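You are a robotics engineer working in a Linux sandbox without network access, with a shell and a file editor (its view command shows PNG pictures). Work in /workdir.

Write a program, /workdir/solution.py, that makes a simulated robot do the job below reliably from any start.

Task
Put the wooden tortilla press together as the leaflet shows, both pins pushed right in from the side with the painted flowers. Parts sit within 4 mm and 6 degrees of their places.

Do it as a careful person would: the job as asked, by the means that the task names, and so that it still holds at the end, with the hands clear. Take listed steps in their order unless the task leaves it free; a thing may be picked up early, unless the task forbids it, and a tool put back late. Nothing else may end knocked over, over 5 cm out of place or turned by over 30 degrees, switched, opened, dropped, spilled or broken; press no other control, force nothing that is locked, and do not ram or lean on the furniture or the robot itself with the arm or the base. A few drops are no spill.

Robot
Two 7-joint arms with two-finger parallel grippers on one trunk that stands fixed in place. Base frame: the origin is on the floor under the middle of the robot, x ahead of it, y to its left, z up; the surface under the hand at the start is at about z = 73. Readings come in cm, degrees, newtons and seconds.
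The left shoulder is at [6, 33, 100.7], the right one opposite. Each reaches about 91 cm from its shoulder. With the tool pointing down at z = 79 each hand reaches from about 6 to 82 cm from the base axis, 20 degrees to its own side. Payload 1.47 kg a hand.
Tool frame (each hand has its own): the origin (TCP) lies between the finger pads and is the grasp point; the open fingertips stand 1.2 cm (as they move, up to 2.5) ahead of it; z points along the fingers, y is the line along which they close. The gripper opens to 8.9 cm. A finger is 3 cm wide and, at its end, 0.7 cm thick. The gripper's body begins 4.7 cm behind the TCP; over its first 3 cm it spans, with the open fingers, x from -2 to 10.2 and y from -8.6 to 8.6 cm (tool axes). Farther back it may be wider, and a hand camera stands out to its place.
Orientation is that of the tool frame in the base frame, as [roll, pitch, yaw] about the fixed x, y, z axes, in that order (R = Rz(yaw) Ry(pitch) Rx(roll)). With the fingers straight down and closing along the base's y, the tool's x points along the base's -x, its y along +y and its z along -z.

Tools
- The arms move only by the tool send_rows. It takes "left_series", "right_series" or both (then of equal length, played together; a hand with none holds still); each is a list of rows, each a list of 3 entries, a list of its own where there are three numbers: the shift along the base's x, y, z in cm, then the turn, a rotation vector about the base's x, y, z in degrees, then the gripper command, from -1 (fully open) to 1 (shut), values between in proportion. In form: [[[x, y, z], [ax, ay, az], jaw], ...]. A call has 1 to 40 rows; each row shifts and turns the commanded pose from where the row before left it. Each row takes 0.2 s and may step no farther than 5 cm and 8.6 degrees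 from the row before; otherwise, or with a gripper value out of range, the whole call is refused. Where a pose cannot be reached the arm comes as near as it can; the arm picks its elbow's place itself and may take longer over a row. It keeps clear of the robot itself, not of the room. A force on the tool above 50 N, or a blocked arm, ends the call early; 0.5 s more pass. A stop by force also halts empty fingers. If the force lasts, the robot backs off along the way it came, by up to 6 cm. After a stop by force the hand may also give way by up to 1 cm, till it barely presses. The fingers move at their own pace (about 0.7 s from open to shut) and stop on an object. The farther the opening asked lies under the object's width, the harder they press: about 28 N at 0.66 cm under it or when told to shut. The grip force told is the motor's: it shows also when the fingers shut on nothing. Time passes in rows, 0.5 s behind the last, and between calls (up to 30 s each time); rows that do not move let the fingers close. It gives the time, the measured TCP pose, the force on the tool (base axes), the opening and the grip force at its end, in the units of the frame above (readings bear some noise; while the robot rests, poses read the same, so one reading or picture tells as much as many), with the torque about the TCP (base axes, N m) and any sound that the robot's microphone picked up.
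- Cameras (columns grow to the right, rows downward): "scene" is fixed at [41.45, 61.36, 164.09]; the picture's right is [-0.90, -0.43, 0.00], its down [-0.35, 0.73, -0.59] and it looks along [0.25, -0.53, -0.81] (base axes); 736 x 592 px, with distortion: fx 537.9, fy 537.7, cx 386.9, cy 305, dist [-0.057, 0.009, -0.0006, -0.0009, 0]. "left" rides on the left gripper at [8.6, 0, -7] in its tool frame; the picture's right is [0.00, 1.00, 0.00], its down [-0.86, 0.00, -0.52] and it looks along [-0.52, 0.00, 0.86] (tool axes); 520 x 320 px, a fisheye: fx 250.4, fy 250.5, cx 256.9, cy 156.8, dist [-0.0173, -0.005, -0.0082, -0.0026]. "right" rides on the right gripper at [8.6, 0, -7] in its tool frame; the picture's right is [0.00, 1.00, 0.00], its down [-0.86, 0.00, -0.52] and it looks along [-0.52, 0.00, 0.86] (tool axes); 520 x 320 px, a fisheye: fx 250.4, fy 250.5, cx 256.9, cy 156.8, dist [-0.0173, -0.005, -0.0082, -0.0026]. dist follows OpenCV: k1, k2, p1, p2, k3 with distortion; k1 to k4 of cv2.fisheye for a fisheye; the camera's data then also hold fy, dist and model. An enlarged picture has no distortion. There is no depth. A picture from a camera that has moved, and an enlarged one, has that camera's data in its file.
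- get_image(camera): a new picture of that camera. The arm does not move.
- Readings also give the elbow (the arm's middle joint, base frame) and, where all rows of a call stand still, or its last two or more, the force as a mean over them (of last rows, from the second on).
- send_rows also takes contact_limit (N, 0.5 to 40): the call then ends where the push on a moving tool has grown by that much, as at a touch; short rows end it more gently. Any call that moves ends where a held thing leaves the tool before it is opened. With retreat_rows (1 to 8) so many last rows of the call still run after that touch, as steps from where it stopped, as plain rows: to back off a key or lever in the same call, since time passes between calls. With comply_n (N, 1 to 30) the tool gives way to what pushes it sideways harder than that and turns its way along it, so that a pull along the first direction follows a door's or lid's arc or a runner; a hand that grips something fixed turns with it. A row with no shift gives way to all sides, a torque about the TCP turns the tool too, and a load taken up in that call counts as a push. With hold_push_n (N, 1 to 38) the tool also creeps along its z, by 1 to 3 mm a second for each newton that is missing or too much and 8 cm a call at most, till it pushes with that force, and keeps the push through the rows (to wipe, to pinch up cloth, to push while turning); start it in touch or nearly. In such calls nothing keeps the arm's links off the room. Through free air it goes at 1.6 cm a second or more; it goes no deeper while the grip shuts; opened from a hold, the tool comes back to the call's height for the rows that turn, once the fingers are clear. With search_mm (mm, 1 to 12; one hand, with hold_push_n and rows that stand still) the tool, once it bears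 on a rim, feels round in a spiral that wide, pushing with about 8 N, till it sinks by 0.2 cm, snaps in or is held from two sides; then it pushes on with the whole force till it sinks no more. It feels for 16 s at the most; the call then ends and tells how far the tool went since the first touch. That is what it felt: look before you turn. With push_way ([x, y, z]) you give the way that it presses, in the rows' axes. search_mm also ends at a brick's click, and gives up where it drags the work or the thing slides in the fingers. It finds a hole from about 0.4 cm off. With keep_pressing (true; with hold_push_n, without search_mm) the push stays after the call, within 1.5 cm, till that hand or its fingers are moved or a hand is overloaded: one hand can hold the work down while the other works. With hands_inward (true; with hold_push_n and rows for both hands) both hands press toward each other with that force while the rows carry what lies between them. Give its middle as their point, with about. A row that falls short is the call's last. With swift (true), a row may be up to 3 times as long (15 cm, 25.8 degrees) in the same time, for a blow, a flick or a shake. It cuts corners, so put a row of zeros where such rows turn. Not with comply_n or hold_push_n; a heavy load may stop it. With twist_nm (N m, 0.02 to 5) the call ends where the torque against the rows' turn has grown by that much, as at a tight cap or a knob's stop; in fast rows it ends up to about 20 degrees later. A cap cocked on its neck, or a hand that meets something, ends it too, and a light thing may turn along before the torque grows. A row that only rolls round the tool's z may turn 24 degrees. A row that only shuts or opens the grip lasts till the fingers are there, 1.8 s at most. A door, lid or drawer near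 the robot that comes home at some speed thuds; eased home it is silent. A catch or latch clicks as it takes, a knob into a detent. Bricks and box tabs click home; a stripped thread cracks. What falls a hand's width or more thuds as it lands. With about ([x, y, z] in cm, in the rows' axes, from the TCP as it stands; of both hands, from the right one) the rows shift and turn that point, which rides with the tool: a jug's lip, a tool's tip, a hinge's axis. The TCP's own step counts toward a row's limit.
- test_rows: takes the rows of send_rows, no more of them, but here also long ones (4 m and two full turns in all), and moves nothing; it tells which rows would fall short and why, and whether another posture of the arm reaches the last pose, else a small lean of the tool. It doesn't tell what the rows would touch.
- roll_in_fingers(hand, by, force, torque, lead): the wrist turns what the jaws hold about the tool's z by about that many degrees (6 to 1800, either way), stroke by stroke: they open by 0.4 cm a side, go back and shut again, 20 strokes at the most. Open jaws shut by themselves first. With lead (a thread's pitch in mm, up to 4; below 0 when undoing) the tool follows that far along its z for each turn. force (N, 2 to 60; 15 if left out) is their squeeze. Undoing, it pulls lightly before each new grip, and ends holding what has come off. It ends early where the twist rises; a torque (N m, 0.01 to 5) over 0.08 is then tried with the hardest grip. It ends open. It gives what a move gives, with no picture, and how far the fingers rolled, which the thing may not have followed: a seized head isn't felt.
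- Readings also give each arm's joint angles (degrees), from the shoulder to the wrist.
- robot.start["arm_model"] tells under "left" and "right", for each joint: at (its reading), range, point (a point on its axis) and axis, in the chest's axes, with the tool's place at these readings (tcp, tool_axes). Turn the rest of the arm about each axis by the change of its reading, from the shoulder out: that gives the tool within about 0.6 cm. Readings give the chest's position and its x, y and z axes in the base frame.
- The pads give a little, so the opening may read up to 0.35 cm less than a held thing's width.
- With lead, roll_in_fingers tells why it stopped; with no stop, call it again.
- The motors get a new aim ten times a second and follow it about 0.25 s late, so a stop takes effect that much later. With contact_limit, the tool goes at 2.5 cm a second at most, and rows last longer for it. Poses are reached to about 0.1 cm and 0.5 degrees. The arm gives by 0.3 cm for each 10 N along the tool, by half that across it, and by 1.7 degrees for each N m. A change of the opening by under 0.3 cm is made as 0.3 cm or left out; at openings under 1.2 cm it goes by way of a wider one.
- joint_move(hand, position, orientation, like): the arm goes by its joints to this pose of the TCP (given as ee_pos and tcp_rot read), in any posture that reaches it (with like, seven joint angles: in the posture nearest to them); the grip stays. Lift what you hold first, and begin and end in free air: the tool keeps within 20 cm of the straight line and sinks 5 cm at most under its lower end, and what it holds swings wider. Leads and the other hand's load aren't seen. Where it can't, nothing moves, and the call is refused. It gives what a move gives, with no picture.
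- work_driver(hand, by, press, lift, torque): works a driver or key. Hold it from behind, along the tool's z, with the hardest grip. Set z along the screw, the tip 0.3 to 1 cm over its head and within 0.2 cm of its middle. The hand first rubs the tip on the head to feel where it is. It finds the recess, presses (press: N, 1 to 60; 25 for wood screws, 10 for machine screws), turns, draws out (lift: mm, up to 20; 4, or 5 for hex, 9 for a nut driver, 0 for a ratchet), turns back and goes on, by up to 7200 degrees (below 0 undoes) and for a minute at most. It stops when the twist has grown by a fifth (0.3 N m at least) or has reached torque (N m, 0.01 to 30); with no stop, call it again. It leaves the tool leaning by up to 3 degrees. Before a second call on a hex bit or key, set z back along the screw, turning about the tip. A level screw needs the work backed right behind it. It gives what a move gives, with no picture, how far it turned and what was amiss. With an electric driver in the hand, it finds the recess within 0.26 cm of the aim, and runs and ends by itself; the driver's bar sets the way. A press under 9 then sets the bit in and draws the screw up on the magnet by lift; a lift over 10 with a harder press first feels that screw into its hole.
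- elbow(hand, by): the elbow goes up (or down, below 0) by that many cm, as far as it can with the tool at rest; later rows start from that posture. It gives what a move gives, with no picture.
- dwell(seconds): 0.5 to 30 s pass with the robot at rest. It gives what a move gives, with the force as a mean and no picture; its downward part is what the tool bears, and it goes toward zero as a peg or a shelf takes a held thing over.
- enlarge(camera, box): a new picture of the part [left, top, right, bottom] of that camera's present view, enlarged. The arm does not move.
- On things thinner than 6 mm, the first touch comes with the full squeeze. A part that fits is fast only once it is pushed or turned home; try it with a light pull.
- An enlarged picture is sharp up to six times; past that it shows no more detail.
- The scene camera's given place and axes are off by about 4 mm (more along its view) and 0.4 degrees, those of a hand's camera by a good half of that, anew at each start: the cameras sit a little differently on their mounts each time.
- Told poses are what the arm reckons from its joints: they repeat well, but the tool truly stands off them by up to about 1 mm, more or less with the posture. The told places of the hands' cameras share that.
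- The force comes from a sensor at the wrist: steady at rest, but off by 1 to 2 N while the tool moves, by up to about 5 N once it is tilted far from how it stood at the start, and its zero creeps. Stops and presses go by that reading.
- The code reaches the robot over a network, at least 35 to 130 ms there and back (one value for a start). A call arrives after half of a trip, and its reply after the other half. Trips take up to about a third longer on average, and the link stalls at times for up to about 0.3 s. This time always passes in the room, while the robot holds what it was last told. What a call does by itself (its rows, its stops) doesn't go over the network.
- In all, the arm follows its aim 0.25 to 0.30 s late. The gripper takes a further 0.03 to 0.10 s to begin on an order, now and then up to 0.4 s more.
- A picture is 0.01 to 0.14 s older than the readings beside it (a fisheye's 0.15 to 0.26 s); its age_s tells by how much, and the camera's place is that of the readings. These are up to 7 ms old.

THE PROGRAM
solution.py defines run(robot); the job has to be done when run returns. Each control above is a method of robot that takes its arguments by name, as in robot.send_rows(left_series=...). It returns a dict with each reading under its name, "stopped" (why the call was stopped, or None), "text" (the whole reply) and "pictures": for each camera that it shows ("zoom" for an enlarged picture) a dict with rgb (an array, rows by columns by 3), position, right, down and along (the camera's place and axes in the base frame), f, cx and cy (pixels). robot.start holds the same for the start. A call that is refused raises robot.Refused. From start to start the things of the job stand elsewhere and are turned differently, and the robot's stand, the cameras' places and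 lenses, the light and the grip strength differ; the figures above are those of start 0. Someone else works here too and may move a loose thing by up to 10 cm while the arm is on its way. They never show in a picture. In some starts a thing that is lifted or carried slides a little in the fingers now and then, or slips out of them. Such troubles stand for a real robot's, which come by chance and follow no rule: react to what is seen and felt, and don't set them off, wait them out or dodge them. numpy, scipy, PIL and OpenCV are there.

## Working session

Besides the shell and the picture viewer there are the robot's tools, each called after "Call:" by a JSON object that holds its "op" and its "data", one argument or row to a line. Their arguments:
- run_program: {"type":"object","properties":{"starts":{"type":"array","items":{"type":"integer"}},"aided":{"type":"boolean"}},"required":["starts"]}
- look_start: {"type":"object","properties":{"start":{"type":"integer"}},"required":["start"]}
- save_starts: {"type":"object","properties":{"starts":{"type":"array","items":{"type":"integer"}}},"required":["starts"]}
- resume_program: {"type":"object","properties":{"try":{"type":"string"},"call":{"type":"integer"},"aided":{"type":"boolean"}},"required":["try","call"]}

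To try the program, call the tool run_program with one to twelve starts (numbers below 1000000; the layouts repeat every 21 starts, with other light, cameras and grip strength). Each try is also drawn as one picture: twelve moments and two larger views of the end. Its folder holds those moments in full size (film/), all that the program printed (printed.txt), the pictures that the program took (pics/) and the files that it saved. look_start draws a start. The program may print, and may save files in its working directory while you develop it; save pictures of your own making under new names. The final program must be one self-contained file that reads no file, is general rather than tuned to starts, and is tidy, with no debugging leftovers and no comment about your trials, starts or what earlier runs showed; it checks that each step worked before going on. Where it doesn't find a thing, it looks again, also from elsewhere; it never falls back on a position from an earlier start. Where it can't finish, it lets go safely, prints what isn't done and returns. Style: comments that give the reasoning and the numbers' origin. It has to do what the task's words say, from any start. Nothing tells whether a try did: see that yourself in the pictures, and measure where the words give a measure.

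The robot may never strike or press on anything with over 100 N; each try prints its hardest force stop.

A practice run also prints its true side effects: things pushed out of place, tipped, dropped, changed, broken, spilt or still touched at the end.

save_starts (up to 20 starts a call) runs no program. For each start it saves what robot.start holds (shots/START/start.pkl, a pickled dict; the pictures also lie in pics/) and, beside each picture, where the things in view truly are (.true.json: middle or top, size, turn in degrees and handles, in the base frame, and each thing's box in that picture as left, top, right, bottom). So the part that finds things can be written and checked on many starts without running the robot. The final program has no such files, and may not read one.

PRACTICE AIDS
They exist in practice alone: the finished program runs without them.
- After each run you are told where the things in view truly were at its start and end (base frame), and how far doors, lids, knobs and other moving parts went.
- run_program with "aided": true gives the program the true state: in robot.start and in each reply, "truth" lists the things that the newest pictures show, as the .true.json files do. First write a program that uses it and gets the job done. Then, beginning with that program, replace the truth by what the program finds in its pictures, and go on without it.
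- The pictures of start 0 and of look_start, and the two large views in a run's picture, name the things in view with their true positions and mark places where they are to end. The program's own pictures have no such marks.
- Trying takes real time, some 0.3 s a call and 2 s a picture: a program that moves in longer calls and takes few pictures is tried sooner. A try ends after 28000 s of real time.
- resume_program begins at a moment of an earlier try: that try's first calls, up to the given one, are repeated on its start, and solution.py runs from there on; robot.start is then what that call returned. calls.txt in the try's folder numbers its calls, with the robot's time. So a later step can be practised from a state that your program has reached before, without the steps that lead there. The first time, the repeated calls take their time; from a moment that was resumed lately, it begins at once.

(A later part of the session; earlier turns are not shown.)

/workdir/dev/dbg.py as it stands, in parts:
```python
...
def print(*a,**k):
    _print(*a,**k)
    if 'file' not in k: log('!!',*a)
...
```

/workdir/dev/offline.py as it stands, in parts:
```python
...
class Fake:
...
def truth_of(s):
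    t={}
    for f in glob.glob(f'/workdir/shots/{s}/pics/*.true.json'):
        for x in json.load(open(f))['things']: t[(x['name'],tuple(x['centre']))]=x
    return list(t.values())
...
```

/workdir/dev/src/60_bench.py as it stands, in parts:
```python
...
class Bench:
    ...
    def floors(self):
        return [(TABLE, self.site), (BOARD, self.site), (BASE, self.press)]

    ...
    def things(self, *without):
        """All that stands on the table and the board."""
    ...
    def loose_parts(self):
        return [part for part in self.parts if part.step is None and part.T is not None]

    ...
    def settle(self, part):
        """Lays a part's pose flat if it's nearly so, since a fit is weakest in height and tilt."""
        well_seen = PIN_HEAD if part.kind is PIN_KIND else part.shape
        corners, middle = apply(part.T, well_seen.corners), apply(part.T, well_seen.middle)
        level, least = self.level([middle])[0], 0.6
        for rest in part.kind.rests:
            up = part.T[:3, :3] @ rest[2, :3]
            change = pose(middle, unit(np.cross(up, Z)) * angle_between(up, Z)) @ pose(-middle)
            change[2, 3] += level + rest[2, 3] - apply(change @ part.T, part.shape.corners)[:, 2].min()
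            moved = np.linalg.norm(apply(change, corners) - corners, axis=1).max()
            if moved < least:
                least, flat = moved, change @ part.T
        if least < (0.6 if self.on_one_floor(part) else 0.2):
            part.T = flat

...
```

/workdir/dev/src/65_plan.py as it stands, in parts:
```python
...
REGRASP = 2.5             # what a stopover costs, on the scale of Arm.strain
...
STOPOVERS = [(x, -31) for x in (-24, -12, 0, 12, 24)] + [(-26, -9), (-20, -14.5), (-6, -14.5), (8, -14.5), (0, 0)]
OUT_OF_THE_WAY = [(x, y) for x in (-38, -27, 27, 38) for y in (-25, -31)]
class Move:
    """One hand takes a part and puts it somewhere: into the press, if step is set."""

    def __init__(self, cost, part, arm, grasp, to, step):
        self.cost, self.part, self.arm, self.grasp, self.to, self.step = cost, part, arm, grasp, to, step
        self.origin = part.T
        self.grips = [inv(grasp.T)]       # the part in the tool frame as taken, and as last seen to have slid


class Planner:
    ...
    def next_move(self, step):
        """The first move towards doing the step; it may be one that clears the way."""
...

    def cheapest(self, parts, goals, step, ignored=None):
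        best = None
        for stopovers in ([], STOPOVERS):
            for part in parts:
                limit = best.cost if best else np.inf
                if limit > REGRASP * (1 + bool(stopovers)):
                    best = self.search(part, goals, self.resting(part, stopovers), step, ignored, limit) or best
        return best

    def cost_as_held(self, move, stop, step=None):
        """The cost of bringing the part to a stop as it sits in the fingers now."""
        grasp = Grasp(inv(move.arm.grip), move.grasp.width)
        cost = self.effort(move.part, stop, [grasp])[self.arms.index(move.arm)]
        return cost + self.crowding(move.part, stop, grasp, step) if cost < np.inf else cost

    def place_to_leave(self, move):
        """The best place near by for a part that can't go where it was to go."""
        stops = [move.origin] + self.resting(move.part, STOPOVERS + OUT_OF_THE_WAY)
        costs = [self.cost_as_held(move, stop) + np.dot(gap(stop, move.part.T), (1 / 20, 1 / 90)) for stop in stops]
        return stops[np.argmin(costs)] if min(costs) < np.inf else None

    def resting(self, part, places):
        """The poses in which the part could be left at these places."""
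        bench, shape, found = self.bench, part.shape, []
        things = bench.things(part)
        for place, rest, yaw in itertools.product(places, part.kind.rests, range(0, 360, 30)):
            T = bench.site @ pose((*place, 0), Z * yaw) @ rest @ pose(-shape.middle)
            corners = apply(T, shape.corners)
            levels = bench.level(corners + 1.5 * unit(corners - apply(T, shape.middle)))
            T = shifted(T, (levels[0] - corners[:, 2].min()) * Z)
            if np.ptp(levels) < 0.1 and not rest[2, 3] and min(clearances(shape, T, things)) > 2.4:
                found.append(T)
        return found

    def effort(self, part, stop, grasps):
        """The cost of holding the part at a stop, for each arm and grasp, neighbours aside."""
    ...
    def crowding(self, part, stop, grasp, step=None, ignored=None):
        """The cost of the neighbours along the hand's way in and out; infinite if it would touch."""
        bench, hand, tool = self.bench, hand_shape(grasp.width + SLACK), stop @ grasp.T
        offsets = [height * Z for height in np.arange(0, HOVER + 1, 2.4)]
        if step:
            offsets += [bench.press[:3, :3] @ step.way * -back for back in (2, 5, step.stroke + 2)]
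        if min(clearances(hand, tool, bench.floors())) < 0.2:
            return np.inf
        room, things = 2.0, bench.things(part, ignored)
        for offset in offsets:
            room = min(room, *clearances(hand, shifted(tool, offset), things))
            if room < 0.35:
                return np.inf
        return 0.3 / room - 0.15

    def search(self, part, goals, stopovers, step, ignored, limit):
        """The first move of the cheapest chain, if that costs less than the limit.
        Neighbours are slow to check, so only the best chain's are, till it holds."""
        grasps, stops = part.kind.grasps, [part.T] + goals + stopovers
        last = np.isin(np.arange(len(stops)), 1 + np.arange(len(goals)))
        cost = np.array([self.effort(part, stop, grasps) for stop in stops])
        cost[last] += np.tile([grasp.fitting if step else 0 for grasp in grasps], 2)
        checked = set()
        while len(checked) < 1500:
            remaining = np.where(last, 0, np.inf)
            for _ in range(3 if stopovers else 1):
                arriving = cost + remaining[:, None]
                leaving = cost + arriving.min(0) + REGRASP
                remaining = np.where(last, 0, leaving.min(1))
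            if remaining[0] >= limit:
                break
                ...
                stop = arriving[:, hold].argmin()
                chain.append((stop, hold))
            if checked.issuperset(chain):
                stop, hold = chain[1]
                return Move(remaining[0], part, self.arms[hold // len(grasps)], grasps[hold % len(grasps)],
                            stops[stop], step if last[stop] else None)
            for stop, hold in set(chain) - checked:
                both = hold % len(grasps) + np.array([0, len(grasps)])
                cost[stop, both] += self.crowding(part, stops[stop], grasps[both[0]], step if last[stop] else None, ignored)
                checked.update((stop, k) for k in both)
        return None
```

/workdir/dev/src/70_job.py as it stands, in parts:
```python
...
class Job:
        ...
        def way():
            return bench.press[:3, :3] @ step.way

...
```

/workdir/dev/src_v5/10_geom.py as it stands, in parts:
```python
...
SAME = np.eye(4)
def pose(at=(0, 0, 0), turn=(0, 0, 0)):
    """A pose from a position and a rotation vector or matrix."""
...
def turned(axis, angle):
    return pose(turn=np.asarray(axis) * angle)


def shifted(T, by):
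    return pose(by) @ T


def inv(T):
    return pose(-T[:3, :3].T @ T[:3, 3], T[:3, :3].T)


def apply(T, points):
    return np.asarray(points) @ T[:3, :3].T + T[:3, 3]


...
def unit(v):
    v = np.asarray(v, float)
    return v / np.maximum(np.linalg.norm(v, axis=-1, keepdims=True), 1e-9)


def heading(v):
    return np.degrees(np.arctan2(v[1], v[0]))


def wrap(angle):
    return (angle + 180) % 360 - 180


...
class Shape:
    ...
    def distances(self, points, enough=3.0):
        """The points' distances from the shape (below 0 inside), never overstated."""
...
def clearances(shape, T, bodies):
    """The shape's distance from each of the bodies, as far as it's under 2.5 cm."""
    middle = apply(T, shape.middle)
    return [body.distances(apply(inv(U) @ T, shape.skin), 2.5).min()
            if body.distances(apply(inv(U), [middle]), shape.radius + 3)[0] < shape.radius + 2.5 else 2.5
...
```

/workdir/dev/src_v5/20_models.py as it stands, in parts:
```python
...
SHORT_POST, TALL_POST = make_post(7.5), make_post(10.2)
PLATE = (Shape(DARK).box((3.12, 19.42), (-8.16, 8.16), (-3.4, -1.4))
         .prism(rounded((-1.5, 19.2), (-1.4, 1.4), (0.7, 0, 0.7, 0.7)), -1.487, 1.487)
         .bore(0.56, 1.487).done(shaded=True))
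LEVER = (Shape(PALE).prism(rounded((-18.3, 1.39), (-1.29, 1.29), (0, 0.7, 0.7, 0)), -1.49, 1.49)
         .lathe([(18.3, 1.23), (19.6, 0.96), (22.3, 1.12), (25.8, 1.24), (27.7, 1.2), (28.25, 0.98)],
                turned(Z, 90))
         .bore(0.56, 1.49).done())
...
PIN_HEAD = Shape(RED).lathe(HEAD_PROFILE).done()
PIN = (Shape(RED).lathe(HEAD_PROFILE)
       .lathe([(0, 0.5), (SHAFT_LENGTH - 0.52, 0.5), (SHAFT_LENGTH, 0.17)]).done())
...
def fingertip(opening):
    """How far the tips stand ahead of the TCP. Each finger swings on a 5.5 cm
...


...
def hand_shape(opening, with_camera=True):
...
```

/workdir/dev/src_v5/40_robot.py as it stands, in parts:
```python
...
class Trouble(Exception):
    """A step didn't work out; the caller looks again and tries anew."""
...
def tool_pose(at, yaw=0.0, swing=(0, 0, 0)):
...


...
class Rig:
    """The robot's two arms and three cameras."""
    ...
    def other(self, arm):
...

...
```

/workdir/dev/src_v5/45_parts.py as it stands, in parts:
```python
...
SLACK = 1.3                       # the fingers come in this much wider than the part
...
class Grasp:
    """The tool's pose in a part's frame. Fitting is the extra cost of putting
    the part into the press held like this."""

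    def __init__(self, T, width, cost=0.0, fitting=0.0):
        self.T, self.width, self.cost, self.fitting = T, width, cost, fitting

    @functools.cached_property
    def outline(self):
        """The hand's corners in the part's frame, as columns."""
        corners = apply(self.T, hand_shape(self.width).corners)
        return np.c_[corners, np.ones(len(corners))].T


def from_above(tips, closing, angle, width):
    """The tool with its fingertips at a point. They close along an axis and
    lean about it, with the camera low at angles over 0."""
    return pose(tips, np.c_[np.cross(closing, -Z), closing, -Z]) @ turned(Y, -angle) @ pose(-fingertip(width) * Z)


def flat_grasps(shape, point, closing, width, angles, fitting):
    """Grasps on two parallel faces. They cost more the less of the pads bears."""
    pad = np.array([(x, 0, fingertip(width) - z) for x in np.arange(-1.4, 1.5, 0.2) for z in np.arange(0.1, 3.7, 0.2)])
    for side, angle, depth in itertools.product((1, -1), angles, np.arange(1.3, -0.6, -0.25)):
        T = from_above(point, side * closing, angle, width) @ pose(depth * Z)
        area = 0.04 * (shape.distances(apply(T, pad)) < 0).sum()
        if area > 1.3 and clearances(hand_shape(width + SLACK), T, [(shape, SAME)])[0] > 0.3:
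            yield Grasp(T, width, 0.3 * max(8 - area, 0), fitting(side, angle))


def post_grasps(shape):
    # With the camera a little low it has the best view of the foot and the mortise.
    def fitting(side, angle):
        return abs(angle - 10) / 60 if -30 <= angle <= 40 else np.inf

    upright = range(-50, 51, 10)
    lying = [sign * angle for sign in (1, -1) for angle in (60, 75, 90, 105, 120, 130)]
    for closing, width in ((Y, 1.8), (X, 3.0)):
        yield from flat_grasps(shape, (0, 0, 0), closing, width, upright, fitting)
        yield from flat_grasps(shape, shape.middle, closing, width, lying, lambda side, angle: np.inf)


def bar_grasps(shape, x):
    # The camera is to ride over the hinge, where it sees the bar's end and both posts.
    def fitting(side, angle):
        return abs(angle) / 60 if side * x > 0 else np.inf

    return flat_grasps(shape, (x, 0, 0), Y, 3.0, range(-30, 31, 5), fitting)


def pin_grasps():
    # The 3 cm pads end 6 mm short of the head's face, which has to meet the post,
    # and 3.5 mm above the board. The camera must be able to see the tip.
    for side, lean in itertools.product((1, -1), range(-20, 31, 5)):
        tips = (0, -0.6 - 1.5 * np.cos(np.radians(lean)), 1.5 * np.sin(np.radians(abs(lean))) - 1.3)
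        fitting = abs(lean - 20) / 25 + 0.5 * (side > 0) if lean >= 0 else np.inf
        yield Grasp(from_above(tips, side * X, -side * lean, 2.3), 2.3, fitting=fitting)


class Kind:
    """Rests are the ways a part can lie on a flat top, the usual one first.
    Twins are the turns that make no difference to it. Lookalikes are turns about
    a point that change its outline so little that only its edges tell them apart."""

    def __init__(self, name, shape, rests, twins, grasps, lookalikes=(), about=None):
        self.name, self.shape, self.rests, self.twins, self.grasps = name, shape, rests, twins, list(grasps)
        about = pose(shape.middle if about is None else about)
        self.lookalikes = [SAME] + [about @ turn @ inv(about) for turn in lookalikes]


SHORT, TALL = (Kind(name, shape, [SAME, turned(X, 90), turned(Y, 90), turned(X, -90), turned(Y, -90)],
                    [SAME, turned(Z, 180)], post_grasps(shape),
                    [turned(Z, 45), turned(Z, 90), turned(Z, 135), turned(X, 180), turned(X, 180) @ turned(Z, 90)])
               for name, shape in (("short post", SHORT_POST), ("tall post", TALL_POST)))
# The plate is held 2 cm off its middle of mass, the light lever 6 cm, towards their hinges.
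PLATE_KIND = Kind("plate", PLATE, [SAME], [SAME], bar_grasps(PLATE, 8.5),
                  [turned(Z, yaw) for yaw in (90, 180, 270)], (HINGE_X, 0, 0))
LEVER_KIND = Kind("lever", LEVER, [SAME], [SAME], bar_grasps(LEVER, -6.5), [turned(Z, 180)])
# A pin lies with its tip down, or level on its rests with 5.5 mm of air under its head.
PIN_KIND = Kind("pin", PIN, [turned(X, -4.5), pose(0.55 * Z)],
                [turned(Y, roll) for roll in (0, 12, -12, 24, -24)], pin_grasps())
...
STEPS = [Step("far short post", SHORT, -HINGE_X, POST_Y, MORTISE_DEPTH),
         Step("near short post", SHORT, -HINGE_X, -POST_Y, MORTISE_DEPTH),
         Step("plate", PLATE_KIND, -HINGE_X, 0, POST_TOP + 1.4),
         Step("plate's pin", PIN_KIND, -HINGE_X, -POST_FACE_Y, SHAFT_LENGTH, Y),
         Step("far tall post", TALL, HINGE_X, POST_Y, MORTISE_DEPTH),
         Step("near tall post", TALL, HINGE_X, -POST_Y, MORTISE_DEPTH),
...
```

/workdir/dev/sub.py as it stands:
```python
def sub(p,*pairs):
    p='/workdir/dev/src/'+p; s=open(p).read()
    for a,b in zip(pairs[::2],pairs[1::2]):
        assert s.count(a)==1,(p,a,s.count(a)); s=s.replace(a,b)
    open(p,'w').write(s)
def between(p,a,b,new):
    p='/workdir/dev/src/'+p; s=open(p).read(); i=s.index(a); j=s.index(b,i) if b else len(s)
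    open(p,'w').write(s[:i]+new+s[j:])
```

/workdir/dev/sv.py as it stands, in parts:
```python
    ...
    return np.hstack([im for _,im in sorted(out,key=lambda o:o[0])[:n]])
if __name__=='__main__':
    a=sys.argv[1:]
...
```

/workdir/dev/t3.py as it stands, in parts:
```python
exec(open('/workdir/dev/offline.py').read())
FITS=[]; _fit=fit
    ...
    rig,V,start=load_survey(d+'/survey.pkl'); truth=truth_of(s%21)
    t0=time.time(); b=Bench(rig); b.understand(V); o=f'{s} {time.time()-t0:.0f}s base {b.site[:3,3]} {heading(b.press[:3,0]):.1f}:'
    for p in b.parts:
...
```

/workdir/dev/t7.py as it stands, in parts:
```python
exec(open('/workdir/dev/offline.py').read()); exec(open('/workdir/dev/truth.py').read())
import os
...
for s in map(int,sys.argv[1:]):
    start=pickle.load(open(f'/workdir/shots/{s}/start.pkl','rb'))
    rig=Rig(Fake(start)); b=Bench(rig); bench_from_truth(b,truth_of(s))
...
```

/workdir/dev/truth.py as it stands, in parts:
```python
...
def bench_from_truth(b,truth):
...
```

```bash
cd /workdir; export OMP_NUM_THREADS=1 OPENBLAS_NUM_THREADS=1; python3 -c "import mujoco" 2>&1 | tail -1; cat dev/truth.py dev/offline.py
python3 - <<'E'
exec(open('dev/sub.py').read())
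sub('45_parts.py',
'''    """The tool's pose in a part's frame. Fitting is the extra cost of putting
    the part into the press held like this."""

    def __init__(self, T, width, cost=0.0, fitting=0.0):
        self.T, self.width, self.cost, self.fitting = T, width, cost, fitting
''','''    """The tool's pose in a part's frame. Fitting is the extra cost of putting
    the part into the press held like this. Squared is the grasp that it
    becomes once the pads lie flat on the part."""

    def __init__(self, T, width, cost=0.0, fitting=np.inf, squared=None):
        self.T, self.width, self.cost, self.fitting, self.squared = T, width, cost, fitting, squared or self

    def askew(self, roll, yaw):
        """The hand turned against the part's faces, and wider by what that takes."""
        pads = pose((fingertip(self.width) - 1) * Z)
        width = self.width / np.cos(np.radians(yaw)) + 3 * np.tan(np.radians(abs(yaw))) + 2 * np.sin(np.radians(abs(roll)))
        return Grasp(self.T @ pads @ turned(X, roll) @ turned(Z, yaw) @ inv(pads), round(4 * width) / 4 if roll or yaw else self.width,
                     self.cost + (roll / 12) ** 2 + (yaw / 18) ** 2, squared=self)

    def bites(self, shape):
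        """Whether the open hand is clear of the part, and both pads reach 4 mm down its faces."""
        x, y, z = apply(inv(self.T), shape.skin).T
        y = y[(np.abs(x) < 1.4) & (z < fingertip(self.squared.width) - 0.66) & (np.abs(y) < self.width / 2 + 0.3)]
        return (len(y) and min(y.max(), -y.min()) > 0.4 * self.squared.width
                and clearances(hand_shape(self.width + SLACK), self.T, [(shape, SAME)])[0] > 0.2)
''',
'''def flat_grasps(shape, point, closing, width, angles, fitting):''','''def flat_grasps(shape, point, closing, width, angles, fitting=lambda side, angle: np.inf):''',
'''        yield from flat_grasps(shape, shape.middle, closing, width, lying, lambda side, angle: np.inf)
''','''        yield from flat_grasps(shape, shape.middle, closing, width, lying)


def spare_grasps(shape):
    """Grasps all along a part, good only for fetching it from an awkward place."""
    if shape in (SHORT_POST, TALL_POST):
        angles = [sign * angle for sign in (1, -1) for angle in range(45, 136, 15)]
        for z in np.linspace(shape.corners[:, 2].min() + 1.3, 0.3, 5):
            for closing, width in ((Y, 1.8), (X, 3.0)):
                yield from flat_grasps(shape, z * Z, closing, width, angles)
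    for x in {PLATE: (5, 12, 15.5), LEVER: (-3, -10, -13, -16)}.get(shape, ()):
        yield from flat_grasps(shape, x * X, Y, 3.0, range(-45, 46, 15))
''',
'''        self.lookalikes = [SAME] + [about @ turn @ inv(about) for turn in lookalikes]
''','''        self.lookalikes = [SAME] + [about @ turn @ inv(about) for turn in lookalikes]

    @functools.cached_property
    def all_grasps(self):
        return self.grasps + list(spare_grasps(self.shape))
''')
sub('65_plan.py',
'''    def __init__(self, cost, part, arm, grasp, to, step):
        self.cost, self.part, self.arm, self.grasp, self.to, self.step = cost, part, arm, grasp, to, step
        self.origin = part.T
        self.grips = [inv(grasp.T)] ''','''    def __init__(self, cost, part, arm, entry, to, step):
        self.cost, self.part, self.arm, self.entry, self.to, self.step = cost, part, arm, entry, to, step
        self.origin, self.grasp = part.T, entry.squared
        self.grips = [inv(self.grasp.T)] ''',
'''        for stopovers in ([], STOPOVERS):
            for part in parts:
                limit = best.cost if best else np.inf
                if limit > REGRASP * (1 + bool(stopovers)):
                    best = self.search(part, goals, self.resting(part, stopovers), step, ignored, limit) or best
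        return best
''','''        for stopovers in ([], STOPOVERS):
            for part in parts:
                limit = best.cost if best else np.inf
                if limit > REGRASP * (1 + bool(stopovers)):
                    best = self.search(part, part.kind.grasps, goals, stopovers, step, ignored, limit) or best
        for part in parts:
            awkward = [] if best else self.awkward_grasps(part, ignored)
            if awkward:
                best = self.search(part, part.kind.grasps + awkward, goals, STOPOVERS, step, ignored, np.inf)
        return best

    def awkward_grasps(self, part, ignored):
        """The best of the grasps that are left for a part that lies far out or hard by
        something. It will turn between the closing pads if they come in askew."""
        grasps = [grasp.askew(roll, yaw) for grasp in part.kind.all_grasps if (part.T @ grasp.T)[2, 2] < -0.4
                  for roll in (0, -11, 11, -22, 22) for yaw in (0, -16, 16, -32, 32)]
        cost = self.effort(part, part.T, grasps).reshape(2, -1).min(0)
        possible = (grasps[k] for k in np.argsort(cost)[:np.isfinite(cost).sum()])
        return list(itertools.islice((grasp for grasp in possible if grasp.bites(part.shape)
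                                      and self.crowding(part, part.T, grasp, None, ignored) < np.inf), 20))
''',
'''    def search(self, part, goals, stopovers, step, ignored, limit):''','''    def search(self, part, grasps, goals, stopovers, step, ignored, limit):''',
'''        grasps, stops = part.kind.grasps, [part.T] + goals + stopovers
''','''        stops = [part.T] + goals + self.resting(part, stopovers)
        at = [grasps] + [[grasp.squared for grasp in grasps]] * (len(stops) - 1)
''',
'''        cost = np.array([self.effort(part, stop, grasps) for stop in stops])
        cost[last] += np.tile([grasp.fitting if step else 0 for grasp in grasps], 2)
''','''        cost = np.array([self.effort(part, stop, held) for stop, held in zip(stops, at)])
        cost[last] += np.tile([grasp.squared.fitting if step else 0 for grasp in grasps], 2)
''',
'''self.crowding(part, stops[stop], grasps[both[0]], step''','''self.crowding(part, stops[stop], at[stop][both[0]], step''')
E
```

```text
# poses from the practice aid's truth
def pose_from_truth(t,shape):
    yaw=t['yaw']; c=np.array(t['centre'],float)
    if 'post' in t['name'] and t['tilt']>45: R=turned(Z,yaw)@turned(X,90)
    else: R=turned(Z,yaw)
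    return shifted(R@pose(-shape.middle),c)
def bench_from_truth(b,truth):
    pins=sorted([t for t in truth if 'pin' in t['name']],key=lambda t:-t['centre'][1])
    c=pins[0]['centre']; b.site=b.press=pose((c[0]+11.6,c[1]+20.1,77.3),Z*-90)
    left=list(truth)
    for p in b.parts:
        n=p.kind.name.split()[0]; t=[t for t in left if n in t['name']][0]; left.remove(t)
        p.T=pose_from_truth(t,p.shape)
exec(open('/workdir/dev/lib.py').read())
class Fake:
    def __init__(s,start): s.start=start
def load_survey(path):
    start,log=pickle.load(open(path,'rb'))
    rig=Rig(Fake(start)); views=[]
    for n,p,st in log:
        rig.state=st; views.append(rig.view(n,p))
    return rig,views,start
def truth_of(s):
    t={}
    for f in glob.glob(f'/workdir/shots/{s}/pics/*.true.json'):
        for x in json.load(open(f))['things']: t[(x['name'],tuple(x['centre']))]=x
    return list(t.values())
def report(name,shape,e,truth):
    c=apply(e.T,shape.middle)
    t=min([t for t in truth if name in t['name'] and 'board' not in t['name']],key=lambda t:np.linalg.norm(t['centre']-c),default=None)
    print(f"  {name:6s} sup {e.support:.2f} seen {e.seen:5.0f}",c,f"yaw {heading(e.T[:3,0]):.1f} tilt {angle_between(e.T[:3,2],Z):.1f}", *(['err',c-t['centre'],f"dyaw {wrap(2*(heading(e.T[:3,0])-t['yaw']))/2:.1f} t{t['tilt']}"] if t else []))
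```

```bash
cd /workdir; export OMP_NUM_THREADS=1 OPENBLAS_NUM_THREADS=1; python3 -c "import mujoco; print(mujoco.__version__)"; cat > dev/mc_make.py <<'E'
# my own drop simulation (own shapes), to get realistic resting poses for testing the planner
exec(open('/workdir/dev/offline.py').read()); exec(open('/workdir/dev/truth.py').read())
import mujoco
def geoms(shape,tag,assets,extra=''):
    o=''
    for k,h in enumerate(shape.hulls):
        n=f'{tag}_{k}'; assets.append(f'<mesh name="{n}" vertex="{" ".join("%.5f"%v for v in (h.points[h.vertices]/100).ravel())}"/>'); o+=f'<geom type="mesh" mesh="{n}" {extra}/>'
    return o
def place(T): return 'pos="%f %f %f" quat="%f %f %f %f"'%(*T[:3,3]/100,*np.roll(Rotation.from_matrix(T[:3,:3]).as_quat(),1))
def drop(b,part,T,v,w):
    assets=[]; body=''
    for k,(sh,U) in enumerate(b.floors()+b.things(part)): body+=f'<body {place(U)}>{geoms(sh,"s%d"%k,assets)}</body>'
    body+=f'<body {place(T)}><freejoint/>{geoms(part.shape,"p",assets,"""density="600" """)}</body>'
    m=mujoco.MjModel.from_xml_string(f'<mujoco><option timestep="0.001"><flag multiccd="enable"/></option><default><geom friction="0.5 0.005 0.0003" condim="6" solref="0.005 0.6"/></default><asset>{"".join(assets)}</asset><worldbody>{body}</worldbody></mujoco>'.replace('<flag multiccd="enable"/>',''))
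    d=mujoco.MjData(m); d.qvel[:3]=v; d.qvel[3:]=w; mujoco.mj_step(m,d,2500)
    return pose(d.qpos[:3]*100,Rotation.from_quat(np.roll(d.qpos[3:7],-1)).as_matrix())
def state(s,k):
    start=pickle.load(open(f'/workdir/shots/{s}/start.pkl','rb')); rig=Rig(Fake(start)); b=Bench(rig); bench_from_truth(b,truth_of(s))
    for p in b.parts: b.settle(p)
    for p,st in zip(b.parts[:k],STEPS): p.T,p.step=b.press@st.goal,st
    return b
if __name__=='__main__':
    rng=np.random.default_rng(1); out=[]
    while len(out)<240:
        s=rng.choice([s for s in range(20) if s!=8]); k=rng.choice([0,1,4,5,0,1,4,5,2,3,6,7]); b=state(s,k); p=b.parts[k]
        goal=b.press@STEPS[k].goal; goal=shifted(goal,-(STEPS[k].stroke+2)*b.press[:3,:3]@STEPS[k].way+2*Z); u=np.clip(rng.uniform(-.25,1.1),0,1)
        T=pose(p.T[:3,3]*(1-u)+goal[:3,3]*u,Z*(heading(p.T[:3,0])+u*wrap(heading(goal[:3,0])-heading(p.T[:3,0]))))@pose(turn=rng.normal(0,4,3)); T[2,3]=p.T[2,3]+4
        while min(clearances(p.shape,T,b.floors()+b.things(p)))<1.9: T[2,3]+=1.5
        R=drop(b,p,T,unit(goal[:3,3]-p.T[:3,3])*[1,1,0]*rng.uniform(0,.18),rng.normal(0,1.5,3))
        if R[2,3]>70: out.append((s,k,R))
    pickle.dump(out,open('/workdir/dev/tmp/drops.pkl','wb'))
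    for s,k,R in out[:25]: print(s,k,apply(R,STEPS[k].kind.shape.middle),R[2,:3])
E
time timeout 550 python3 dev/mc_make.py
```

```text
3.10.0
9 4 [ 61.33 -16.98  78.18] [0. 1. 0.]
1 0 [73.68  8.88 81.05] [-0. -0.  1.]
18 4 [ 74.84 -36.94  75.36] [-0.45 -0.89 -0.  ]
18 5 [ 69.72 -26.87  74.78] [0. 1. 0.]
14 4 [ 78.23 -30.78  74.78] [ 0. -1.  0.]
13 4 [ 71.61 -27.27  74.79] [0. 1. 0.]
10 0 [72.11 20.88 75.92] [ 0.07 -0.95 -0.3 ]
7 6 [38.24 -4.25 74.3 ] [0. 0. 1.]
16 1 [84.85 -7.72 74.78] [-0. -1.  0.]
13 3 [ 54.01 -20.53  74.7 ] [ 0.38 -0.08 -0.92]
15 4 [ 75.67 -46.15  74.78] [-0.  1. -0.]
10 5 [ 62.81 -18.64  75.26] [ 0.   1.  -0.1]
1 4 [ 72.23 -21.82  75.45] [0.32 0.95 0.05]
10 5 [ 64.81 -24.3   75.29] [ 0.  -1.  -0.1]
0 4 [ 72.24 -19.09  75.41] [-0.14 -0.99 -0.09]
14 5 [ 55.27 -13.25  77.24] [ 0.    0.86 -0.51]
5 3 [ 55.12 -15.04  74.7 ] [-0.38 -0.08  0.92]
16 1 [66.63  2.32 78.18] [-0.  1.  0.]
16 2 [76.26 17.45 80.84] [ 0.   -0.62  0.79]
17 5 [ 65.09 -20.08  75.45] [ 0.06  0.99 -0.12]
17 1 [ 75.24 -23.86  75.38] [1. 0. 0.]
4 3 [54.59 -5.1  77.62] [0.73 0.61 0.3 ]
7 4 [ 72.12 -21.78  75.58] [0. 1. 0.]
6 3 [ 54.48 -16.18  74.7 ] [ 0.38 -0.08  0.92]
18 4 [ 74.26 -26.85  75.38] [-1.  0. -0.]
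real	0m13.243s
user	0m12.852s
sys	0m0.381s
```

```bash
cd /workdir; export OMP_NUM_THREADS=1 OPENBLAS_NUM_THREADS=1; cat > dev/mc.py <<'E'
src=open('/workdir/dev/mc_make.py').read(); exec(src[:src.index("if __name__")])
D=pickle.load(open('/workdir/dev/tmp/drops.pkl','rb'))
def case(n):
    s,k,R=D[n]; b=state(s,k); p=b.parts[k]; p.T=R; b.settle(p)
    # the hard case: its twin is already used up or out of the question
    for q in b.parts[k+1:]:
        if q.kind is p.kind: q.kind=Kind('other',q.shape,q.kind.rests,q.kind.twins,q.kind.grasps)
    return b,p,STEPS[k]
def trial(n):
    b,p,step=case(n); pl=Planner(b); c=apply(p.T,p.shape.middle); t0=time.time()
    o=f'{n} s{D[n][0]} {step.text[:10]} {apply(inv(b.site),c).round(1)} x{c[0]:.0f} up{p.T[2,:3]}:'; ok=False
    try:
        for _ in range(7):
            m=pl.next_move(step); e=getattr(m,'entry',m.grasp)
            o+=f" {m.part.kind.name[:2]}{'*' if e is not m.grasp else ''}{'' if m.step else '>'}{m.arm.name[0].upper()}{m.cost-REGRASP:.0f}"
            m.part.T=m.to
            if m.step: ok=True; break
    except Trouble as t: o+=' NO WAY'
    print('ok  ' if ok else 'FAIL',o,f'{time.time()-t0:.0f}s',flush=True)
if __name__=='__main__':
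    for n in eval(sys.argv[1]): trial(n)
E
(timeout 560 python3 dev/mc.py "range(0,120,2)" > /tmp/mc0.txt 2>&1 &) ; timeout 560 python3 dev/mc.py "range(1,120,2)" > /tmp/mc1.txt 2>&1; sleep 5; cat /tmp/mc0.txt /tmp/mc1.txt | cut -c1-4 | sort | uniq -c; grep -h -v "^ok" /tmp/mc[01].txt | cut -c1-150; grep -c "\*" /tmp/mc[01].txt
```

```text
     11     
      6   Fi
      1 FAIL
      1 Trac
      1 Valu
      7 ok  
FAIL 3 s18 near tall  [16.7  4.  -2.5] x70 up[-0.  1. -0.]: NO WAY 8s
Traceback (most recent call last):
  File "/workdir/dev/mc.py", line 21, in <module>
    for n in eval(sys.argv[1]): trial(n)
                                ~~~~~^^^
  File "/workdir/dev/mc.py", line 14, in trial
    m=pl.next_move(step); e=getattr(m,'entry',m.grasp)
  File "/workdir/dev/src/65_plan.py", line 38, in next_move
    move = None if blocking else self.cheapest(parts, goals, step)
                                 ~~~~~~~~~~~~~^^^^^^^^^^^^^^^^^^^^
  File "/workdir/dev/src/65_plan.py", line 63, in cheapest
    awkward = [] if best else self.awkward_grasps(part, ignored)
                              ~~~~~~~~~~~~~~~~~~~^^^^^^^^^^^^^^^
  File "/workdir/dev/src/65_plan.py", line 73, in awkward_grasps
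    cost = self.effort(part, part.T, grasps).reshape(2, -1).min(0)
           ~~~~~~~~~~~^^^^^^^^^^^^^^^^^^^^^^
  File "/workdir/dev/src/65_plan.py", line 105, in effort
    tools = stop @ np.array([grasp.T for grasp in grasps])
            ~~~~~^~~~~~~~~~~~~~~~~~~~~~~~~~~~~~~~~~~~~~~~~
ValueError: matmul: Input operand 1 has a mismatch in its core dimension 0, with gufunc signature (n?,k),(k,m?)->(n?,m?) (size 0 is different from 4)
/tmp/mc0.txt:2
/tmp/mc1.txt:0
```

```bash
cd /workdir; export OMP_NUM_THREADS=1 OPENBLAS_NUM_THREADS=1; python3 - <<'E'
exec(open('dev/sub.py').read())
sub('65_plan.py','''        cost = self.effort(part, part.T, grasps).reshape(2, -1).min(0)
''','''        cost = self.effort(part, part.T, grasps).reshape(2, -1).min(0) if grasps else []
''')
s=open('dev/mc.py').read()
s=s.replace("p.T=R; b.settle(p)","""p.T=R
    if p.kind is PIN_KIND: p.T=max((R@turned(Y,a) for a in range(360)),key=lambda T:T[2,2])
    if p.kind is LEVER_KIND and R[2,2]<0: p.T=R@turned(X,180)
    b.settle(p)""")
open('dev/mc.py','w').write(s)
E
(timeout 560 python3 dev/mc.py "range(0,120,2)" > /tmp/mc0.txt 2>&1 &) ; timeout 560 python3 dev/mc.py "range(1,120,2)" > /tmp/mc1.txt 2>&1; sleep 5; cat /tmp/mc0.txt /tmp/mc1.txt | cut -c1-4 | sort | uniq -c; grep -h -v "^ok" /tmp/mc[01].txt | cut -c1-150; grep -c "\*" /tmp/mc[01].txt
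```

```text
     23 FAIL
      1 lueE
     97 ok  
FAIL 8 s16 near short [ 7.5 14.1 -2.5] x85 up[-0. -1.  0.]: NO WAY 18s
FAIL 16 s5 plate's pi [ 14.8 -10.6  -2.5] x55 up[-0.   -0.08  1.  ]: NO WAY 1s
FAIL 26 s4 plate's pi [ -1.1 -10.9   0.4] x55 up[0.   0.63 0.78]: NO WAY 1s
FAIL 40 s5 plate's pi [-13.  -10.5  -0.4] x55 up[-0.01  0.43  0.9 ]: NO WAY 1s
FAIL 42 s5 lever's pi [ 12.3 -10.5  -0.4] x55 up[-0.01  0.43  0.9 ]: NO WAY 0s
FAIL 50 s5 plate's pi [ 16.1 -10.9  -2.5] x55 up[ 0.   -0.08  1.  ]: NO WAY 1s
FAIL 76 s18 lever's pi [ 11.8 -10.7  -0.5] x55 up[-0.01  0.42  0.91]: NO WAY 0s
FAIL 82 s17 plate's pi [ 17.5 -10.9  -2.5] x55 up[ 0.   -0.08  1.  ]: NO WAY 0s
FAIL 98 s18 plate's pi [-13.2 -10.4  -0.4] x55 up[-0.01  0.44  0.9 ]: NO WAY 0s
FAIL 100 s12 lever's pi [ 22.7 -11.6  -2.5] x54 up[-0.   -0.08  1.  ]: NO WAY 0s
FAIL 106 s1 plate's pi [ 14.9 -10.9  -2.5] x60 up[-0.   -0.08  1.  ]: NO WAY 0s
lueError: matmul: Input operand 1 has a mismatch in its core dimension 0, with gufunc signature (n?,k),(k,m?)->(n?,m?) (size 0 is different from 4)
FAIL 3 s18 near tall  [16.7  4.  -2.5] x70 up[-0.  1. -0.]: NO WAY 11s
FAIL 9 s13 plate's pi [ 15.3 -11.7  -2.5] x54 up[ 0.   -0.08  1.  ]: NO WAY 1s
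FAIL 21 s4 plate's pi [ -0.1 -11.1   0.3] x55 up[-0.    0.61  0.79]: NO WAY 1s
FAIL 23 s6 plate's pi [ 16.  -11.2  -2.5] x54 up[ 0.   -0.08  1.  ]: NO WAY 1s
FAIL 29 s2 near tall  [17.2  5.5 -2. ] x71 up[0.19 0.98 0.04]: NO WAY 11s
FAIL 55 s0 plate's pi [ -2.5 -11.    0.4] x60 up[-0.01  0.62  0.79]: NO WAY 1s
FAIL 57 s19 lever [-1.6 -5.   4.7] x61 up[-0.12  0.99  0.  ]: NO WAY 0s
FAIL 69 s3 plate's pi [ 15.9 -11.3  -2.5] x54 up[ 0.   -0.08  1.  ]: NO WAY 1s
FAIL 81 s14 plate's pi [ 13.4 -11.2  -0.6] x54 up[-0.01  0.39  0.92]: NO WAY 0s
FAIL 89 s2 lever's pi [ 10.3 -10.3  -0.3] x55 up[0.01 0.46 0.89]: NO WAY 0s
FAIL 99 s16 lever [  0.3 -20.6  -1.9] x50 up[ 0. -1.  0.]: NO WAY 0s
FAIL 113 s4 lever [  0.4 -11.7  -2.1] x54 up[ 0. -0.  1.]: NO WAY 10s
/tmp/mc0.txt:11
/tmp/mc1.txt:5
```

```bash
cd /workdir; export OMP_NUM_THREADS=1 OPENBLAS_NUM_THREADS=1; python3 - <<'E'
exec(open('dev/sub.py').read())
between('45_parts.py','def spare_grasps','def bar_grasps','')
sub('45_parts.py',
'''    return flat_grasps(shape, (x, 0, 0), Y, 3.0, range(-30, 31, 5), fitting)
''','''    return flat_grasps(shape, (x, 0, 0), Y, 3.0, range(-30, 31, 5), fitting)


def lever_grasps():
    """It's the same upside down, and may have fallen on its side."""
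    for grasp in bar_grasps(LEVER, -6.5):
        yield grasp
        yield Grasp(turned(X, 180) @ grasp.T, grasp.width, grasp.cost, grasp.fitting)
    for roll, angle in itertools.product((90, -90), (-30, -15, 0, 15, 30)):
        for side in (1, -1):
            yield Grasp(turned(X, roll) @ from_above((-10, 0, 0), side * Y, angle, 2.6), 2.6)
''')
between('45_parts.py','def pin_grasps','class Kind','''def pin_grasps():
    # The 3 cm pads end 6 mm short of the head's face, which has to meet the post.
    # The tips stay 3.5 mm above the board, whether the pin is on its rests or
    # lies flat. The camera must be able to see the pin's tip.
    for side, lean, depth in itertools.product((1, -1), range(-20, 31, 5), (1.3, 0.8)):
        tips = (0, -0.6 - 1.5 * np.cos(np.radians(lean)), 1.5 * np.sin(np.radians(abs(lean))) - depth)
        fitting = abs(lean - 20) / 25 + 0.5 * (side > 0) if lean >= 0 else np.inf
        if depth > 1 or -5 <= lean <= 20:
            yield Grasp(from_above(tips, side * X, -side * lean, 2.3), 2.3, 2 * (1.3 - depth), fitting)


def spare_grasps(shape):
    """Grasps all along a part, good only for fetching it from an awkward place."""
    if shape is PIN:
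        for side, lean, along in itertools.product((1, -1), range(-60, 61, 15), (-1, 0, 1)):
            yield Grasp(from_above(PIN_HEAD.middle, side * X, lean, 2.3) @ pose((along, 0, 0.7)), 2.3)
    elif shape in (PLATE, LEVER):
        for x in (5, 12, 15.5) if shape is PLATE else (-3, -10, -13, -16):
            yield from flat_grasps(shape, x * X, Y, 3.0, range(-45, 46, 15))
    else:
        angles = [sign * angle for sign in (1, -1) for angle in range(45, 136, 15)]
        for z in np.linspace(shape.corners[:, 2].min() + 1.3, 0.3, 5):
            for closing, width in ((Y, 1.8), (X, 3.0)):
                yield from flat_grasps(shape, z * Z, closing, width, angles)


''')
sub('45_parts.py',
'''LEVER_KIND = Kind("lever", LEVER, [SAME], [SAME], bar_grasps(LEVER, -6.5), [turned(Z, 180)])
''','''LEVER_KIND = Kind("lever", LEVER, [turned(X, roll) for roll in (0, 90, 180, -90)], [SAME, turned(X, 180)],
                  lever_grasps(), [turned(Z, 180), turned(X, 90), turned(X, 90) @ turned(Z, 180)])
''',
'''def from_above(''','''def way_out(tool):
    """Upwards, as nearly as can be while the pads slide along the faces between them."""
    return unit(Z - tool[:3, 1] * tool[2, 1])


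def from_above(''',
'''        pads = pose((fingertip(self.width) - 1) * Z)
        width = self.width / np.cos(np.radians(yaw)) + 3 * np.tan(np.radians(abs(yaw))) + 2 * np.sin(np.radians(abs(roll)))
        return Grasp(self.T @ pads @ turned(X, roll) @ turned(Z, yaw) @ inv(pads), round(4 * width) / 4 if roll or yaw else self.width,
                     self.cost + (roll / 12) ** 2 + (yaw / 18) ** 2, squared=self)
''','''        pads, (a, b) = pose((fingertip(self.width) - 1) * Z), np.radians(np.abs([roll, yaw]))
        width = round(self.width / np.cos(b) + 3 * np.tan(b) + 2 * np.sin(a), 1)
        return Grasp(self.T @ pads @ turned(X, roll) @ turned(Z, yaw) @ inv(pads), width,
                     self.cost + (roll / 12) ** 2 + (yaw / 18) ** 2, squared=self)
''')
# planner
between('65_plan.py','        move = None if blocking else self.cheapest(parts, goals, step)','    def cheapest','''        if blocking:
            move = self.clearing(blocking)
        elif step.kind is LEVER_KIND and abs(parts[0].T[2, 1]) > 0.7:
            # It lies on its side. Let go 52 degrees over, it falls on: it would balance at 41.
            tipped = [turned(X, roll) for roll in (38, -38, 142, -142)]
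            move = self.cheapest(parts, [shifted(T, 0.7 * Z) for T in self.resting(parts[0], STOPOVERS, tipped)], None)
        else:
            # Perhaps a neighbour leaves no room for the hand.
            near = [apply(T, step.kind.shape.middle) for T in goals[:1] + [part.T for part in parts]]
            others = [other for other in bench.loose_parts() if other not in parts and other.shape.distances(
                apply(inv(other.T), near), 15).min() < 15]
            move = self.cheapest(parts, goals, step) or self.clearing(
                other for other in others if self.cheapest(parts, goals, step, other))
        for part in blocking or parts:
            move = move or self.dragging(part)
        if move is None:
            bench.changed = True
            raise Trouble(f"there is no way to take the {step.kind.name}")
        return move

    def clearing(self, parts):
        """A move that takes the first of the parts that can be taken out of the way."""
        moves = (self.cheapest([part], self.resting(part, OUT_OF_THE_WAY + STOPOVERS[:5]), None) for part in parts)
        return next(filter(None, moves), None)

    def dragging(self, part):
        """Where no grasp is left, the shut fingers press on the part and draw it to where there is one."""
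        bench, bodies = self.bench, self.bench.floors() + self.bench.things(part)
        skin, middle = apply(part.T, part.shape.skin), apply(part.T, part.kind.body.middle)
        top = np.r_[middle[:2], skin[np.linalg.norm((skin - middle)[:, :2], axis=1) < 1, 2].max()]
        presses = []
        for yaw, lean in itertools.product(range(0, 360, 45), (0, 15, 30, 45)):
            tool = tool_pose(0 * Z, yaw, -lean * Y)
            corners = apply(tool, hand_shape(0).corners)
            tips = corners[corners[:, 2] < corners[:, 2].min() + 0.2].mean(0)
            presses.append(Grasp(inv(part.T) @ shifted(tool, top - tips), 0))
        moves, enough = [], min(clearances(part.shape, shifted(part.T, 0.3 * Z), bodies)) - 0.25
        for angle in range(0, 360, 15):
            stops = (shifted(part.T, apply(turned(Z, angle), length * X)) for length in range(1, 10))
            free = list(itertools.takewhile(
                lambda T: min(clearances(part.shape, shifted(T, 0.3 * Z), bodies)) > enough, stops))
            for stop in free[2::3]:
                cost, k = self.best_hold(part, [part.T, stop], presses)
                if cost < np.inf:
                    # If it can't be taken there either, nearer to the robot is better.
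                    cost += min(self.best_hold(part, [stop], part.kind.grasps)[0], 10) + (stop - part.T)[0, 3] / 5
                    moves.append(Move(cost, part, self.arms[k // len(presses)], presses[k % len(presses)], stop, None))
        return min(moves, key=lambda move: move.cost, default=None)

    def best_hold(self, part, stops, grasps):
        """The cost and the index of the best arm and grasp that will do at all the stops."""
        cost = sum(self.effort(part, stop, grasps) for stop in stops)
        for k in np.argsort(cost)[:np.isfinite(cost).sum()]:
            crowding = sum(self.crowding(part, stop, grasps[k % len(grasps)]) for stop in stops)
            if crowding < np.inf:
                return cost[k] + crowding, k
        return np.inf, None

''')
sub('65_plan.py',
'''    def resting(self, part, places):''','''    def resting(self, part, places, rests=None):''',
'itertools.product(places, part.kind.rests, range(0, 360, 30))','itertools.product(places, rests or part.kind.rests, range(0, 360, 30))',
'offsets = [height * Z for height in','offsets = [height * way_out(tool) for height in')
sub('45_parts.py','''        about = pose(shape.middle if about is None else about)
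''','''        self.body = PIN_HEAD if shape is PIN else shape       # what shows well of it
        about = pose(shape.middle if about is None else about)
''')
sub('60_bench.py','''        well_seen = PIN_HEAD if part.kind is PIN_KIND else part.shape
        corners, middle = apply(part.T, well_seen.corners), apply(part.T, well_seen.middle)
''','''        corners, middle = apply(part.T, part.kind.body.corners), apply(part.T, part.kind.body.middle)
''')
E
sed -i "s/{'\*' if e is not m.grasp else ''}/{'*' if e is not m.grasp else ''}{'' if e.width else 'DRAG'}/; s/            m.part.T=m.to/            m.part.T=m.to\n            if m.part.kind is LEVER_KIND and .5<abs(m.to[2,1])<.7: m.part.T=max((m.to@turned(X,a) for a in (38,-38)),key=lambda T:abs(T[2,2])); m.part.T[2,3]=b.level([m.to[:3,3]])[0]+1.29; o+='TIP'/" dev/mc.py
F="[8,16,26,40,42,50,76,82,98,100,106,3,9,21,23,29,55,57,69,81,89,99,113]"; (timeout 560 python3 dev/mc.py "$F[::2]" > /tmp/mc0.txt 2>&1 &) ; timeout 560 python3 dev/mc.py "$F[1::2]" > /tmp/mc1.txt 2>&1; sleep 15; cat /tmp/mc[01].txt | cut -c1-150
```

```text
ok   8 s16 near short [ 7.5 14.1 -2.5] x85 up[-0. -1.  0.]: shDRAG>R12 shDRAG>R9 shDRAG>R9 sh*>R16 sh>L7 shL0 19s
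ok   26 s4 plate's pi [ -1.1 -10.9   0.4] x55 up[0.   0.63 0.78]: pi*>L5 piR2 1s
ok   42 s5 lever's pi [ 12.3 -10.5  -0.4] x55 up[-0.01  0.43  0.9 ]: pi*>L5 piL2 1s
ok   76 s18 lever's pi [ 11.8 -10.7  -0.5] x55 up[-0.01  0.42  0.91]: pi*>R5 piR2 1s
ok   98 s18 plate's pi [-13.2 -10.4  -0.4] x55 up[-0.01  0.44  0.9 ]: pi*>L5 piL2 1s
ok   106 s1 plate's pi [ 14.9 -10.9  -2.5] x60 up[-0.   -0.08  1.  ]: piL2 0s
ok   9 s13 plate's pi [ 15.3 -11.7  -2.5] x54 up[ 0.   -0.08  1.  ]: piR2 0s
ok   23 s6 plate's pi [ 16.  -11.2  -2.5] x54 up[ 0.   -0.08  1.  ]: piL2 0s
ok   55 s0 plate's pi [ -2.5 -11.    0.4] x60 up[-0.01  0.62  0.79]: le>R2 pi*>L5 piL2 3s
ok   69 s3 plate's pi [ 15.9 -11.3  -2.5] x54 up[ 0.   -0.08  1.  ]: piL2 0s
ok   89 s2 lever's pi [ 10.3 -10.3  -0.3] x55 up[0.01 0.46 0.89]: pi*>L5 piL2 1s
ok   113 s4 lever [  0.4 -11.7  -2.1] x54 up[ 0. -0.  1.]: leDRAG>L-4 leR1 9s
ok   16 s5 plate's pi [ 14.8 -10.6  -2.5] x55 up[-0.   -0.08  1.  ]: piL2 0s
ok   40 s5 plate's pi [-13.  -10.5  -0.4] x55 up[-0.01  0.43  0.9 ]: pi*>L5 piR2 1s
ok   50 s5 plate's pi [ 16.1 -10.9  -2.5] x55 up[ 0.   -0.08  1.  ]: piL2 0s
ok   82 s17 plate's pi [ 17.5 -10.9  -2.5] x55 up[ 0.   -0.08  1.  ]: piL2 0s
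ok   100 s12 lever's pi [ 22.7 -11.6  -2.5] x54 up[-0.   -0.08  1.  ]: piL2 0s
ok   3 s18 near tall  [16.7  4.  -2.5] x70 up[-0.  1. -0.]: taDRAG>R6 ta*>R14 ta>L7 taR0 12s
ok   21 s4 plate's pi [ -0.1 -11.1   0.3] x55 up[-0.    0.61  0.79]: le>L0 pi*>L5 piR2 2s
ok   29 s2 near tall  [17.2  5.5 -2. ] x71 up[0.19 0.98 0.04]: taDRAG>R-2 taL5 7s
ok   57 s19 lever [-1.6 -5.   4.7] x61 up[-0.12  0.99  0.  ]: le>L2TIP leL2 1s
ok   81 s14 plate's pi [ 13.4 -11.2  -0.6] x54 up[-0.01  0.39  0.92]: pi*>L5 piR2 1s
ok   99 s16 lever [  0.3 -20.6  -1.9] x50 up[ 0. -1.  0.]: le>L2TIP leR2 0s
```

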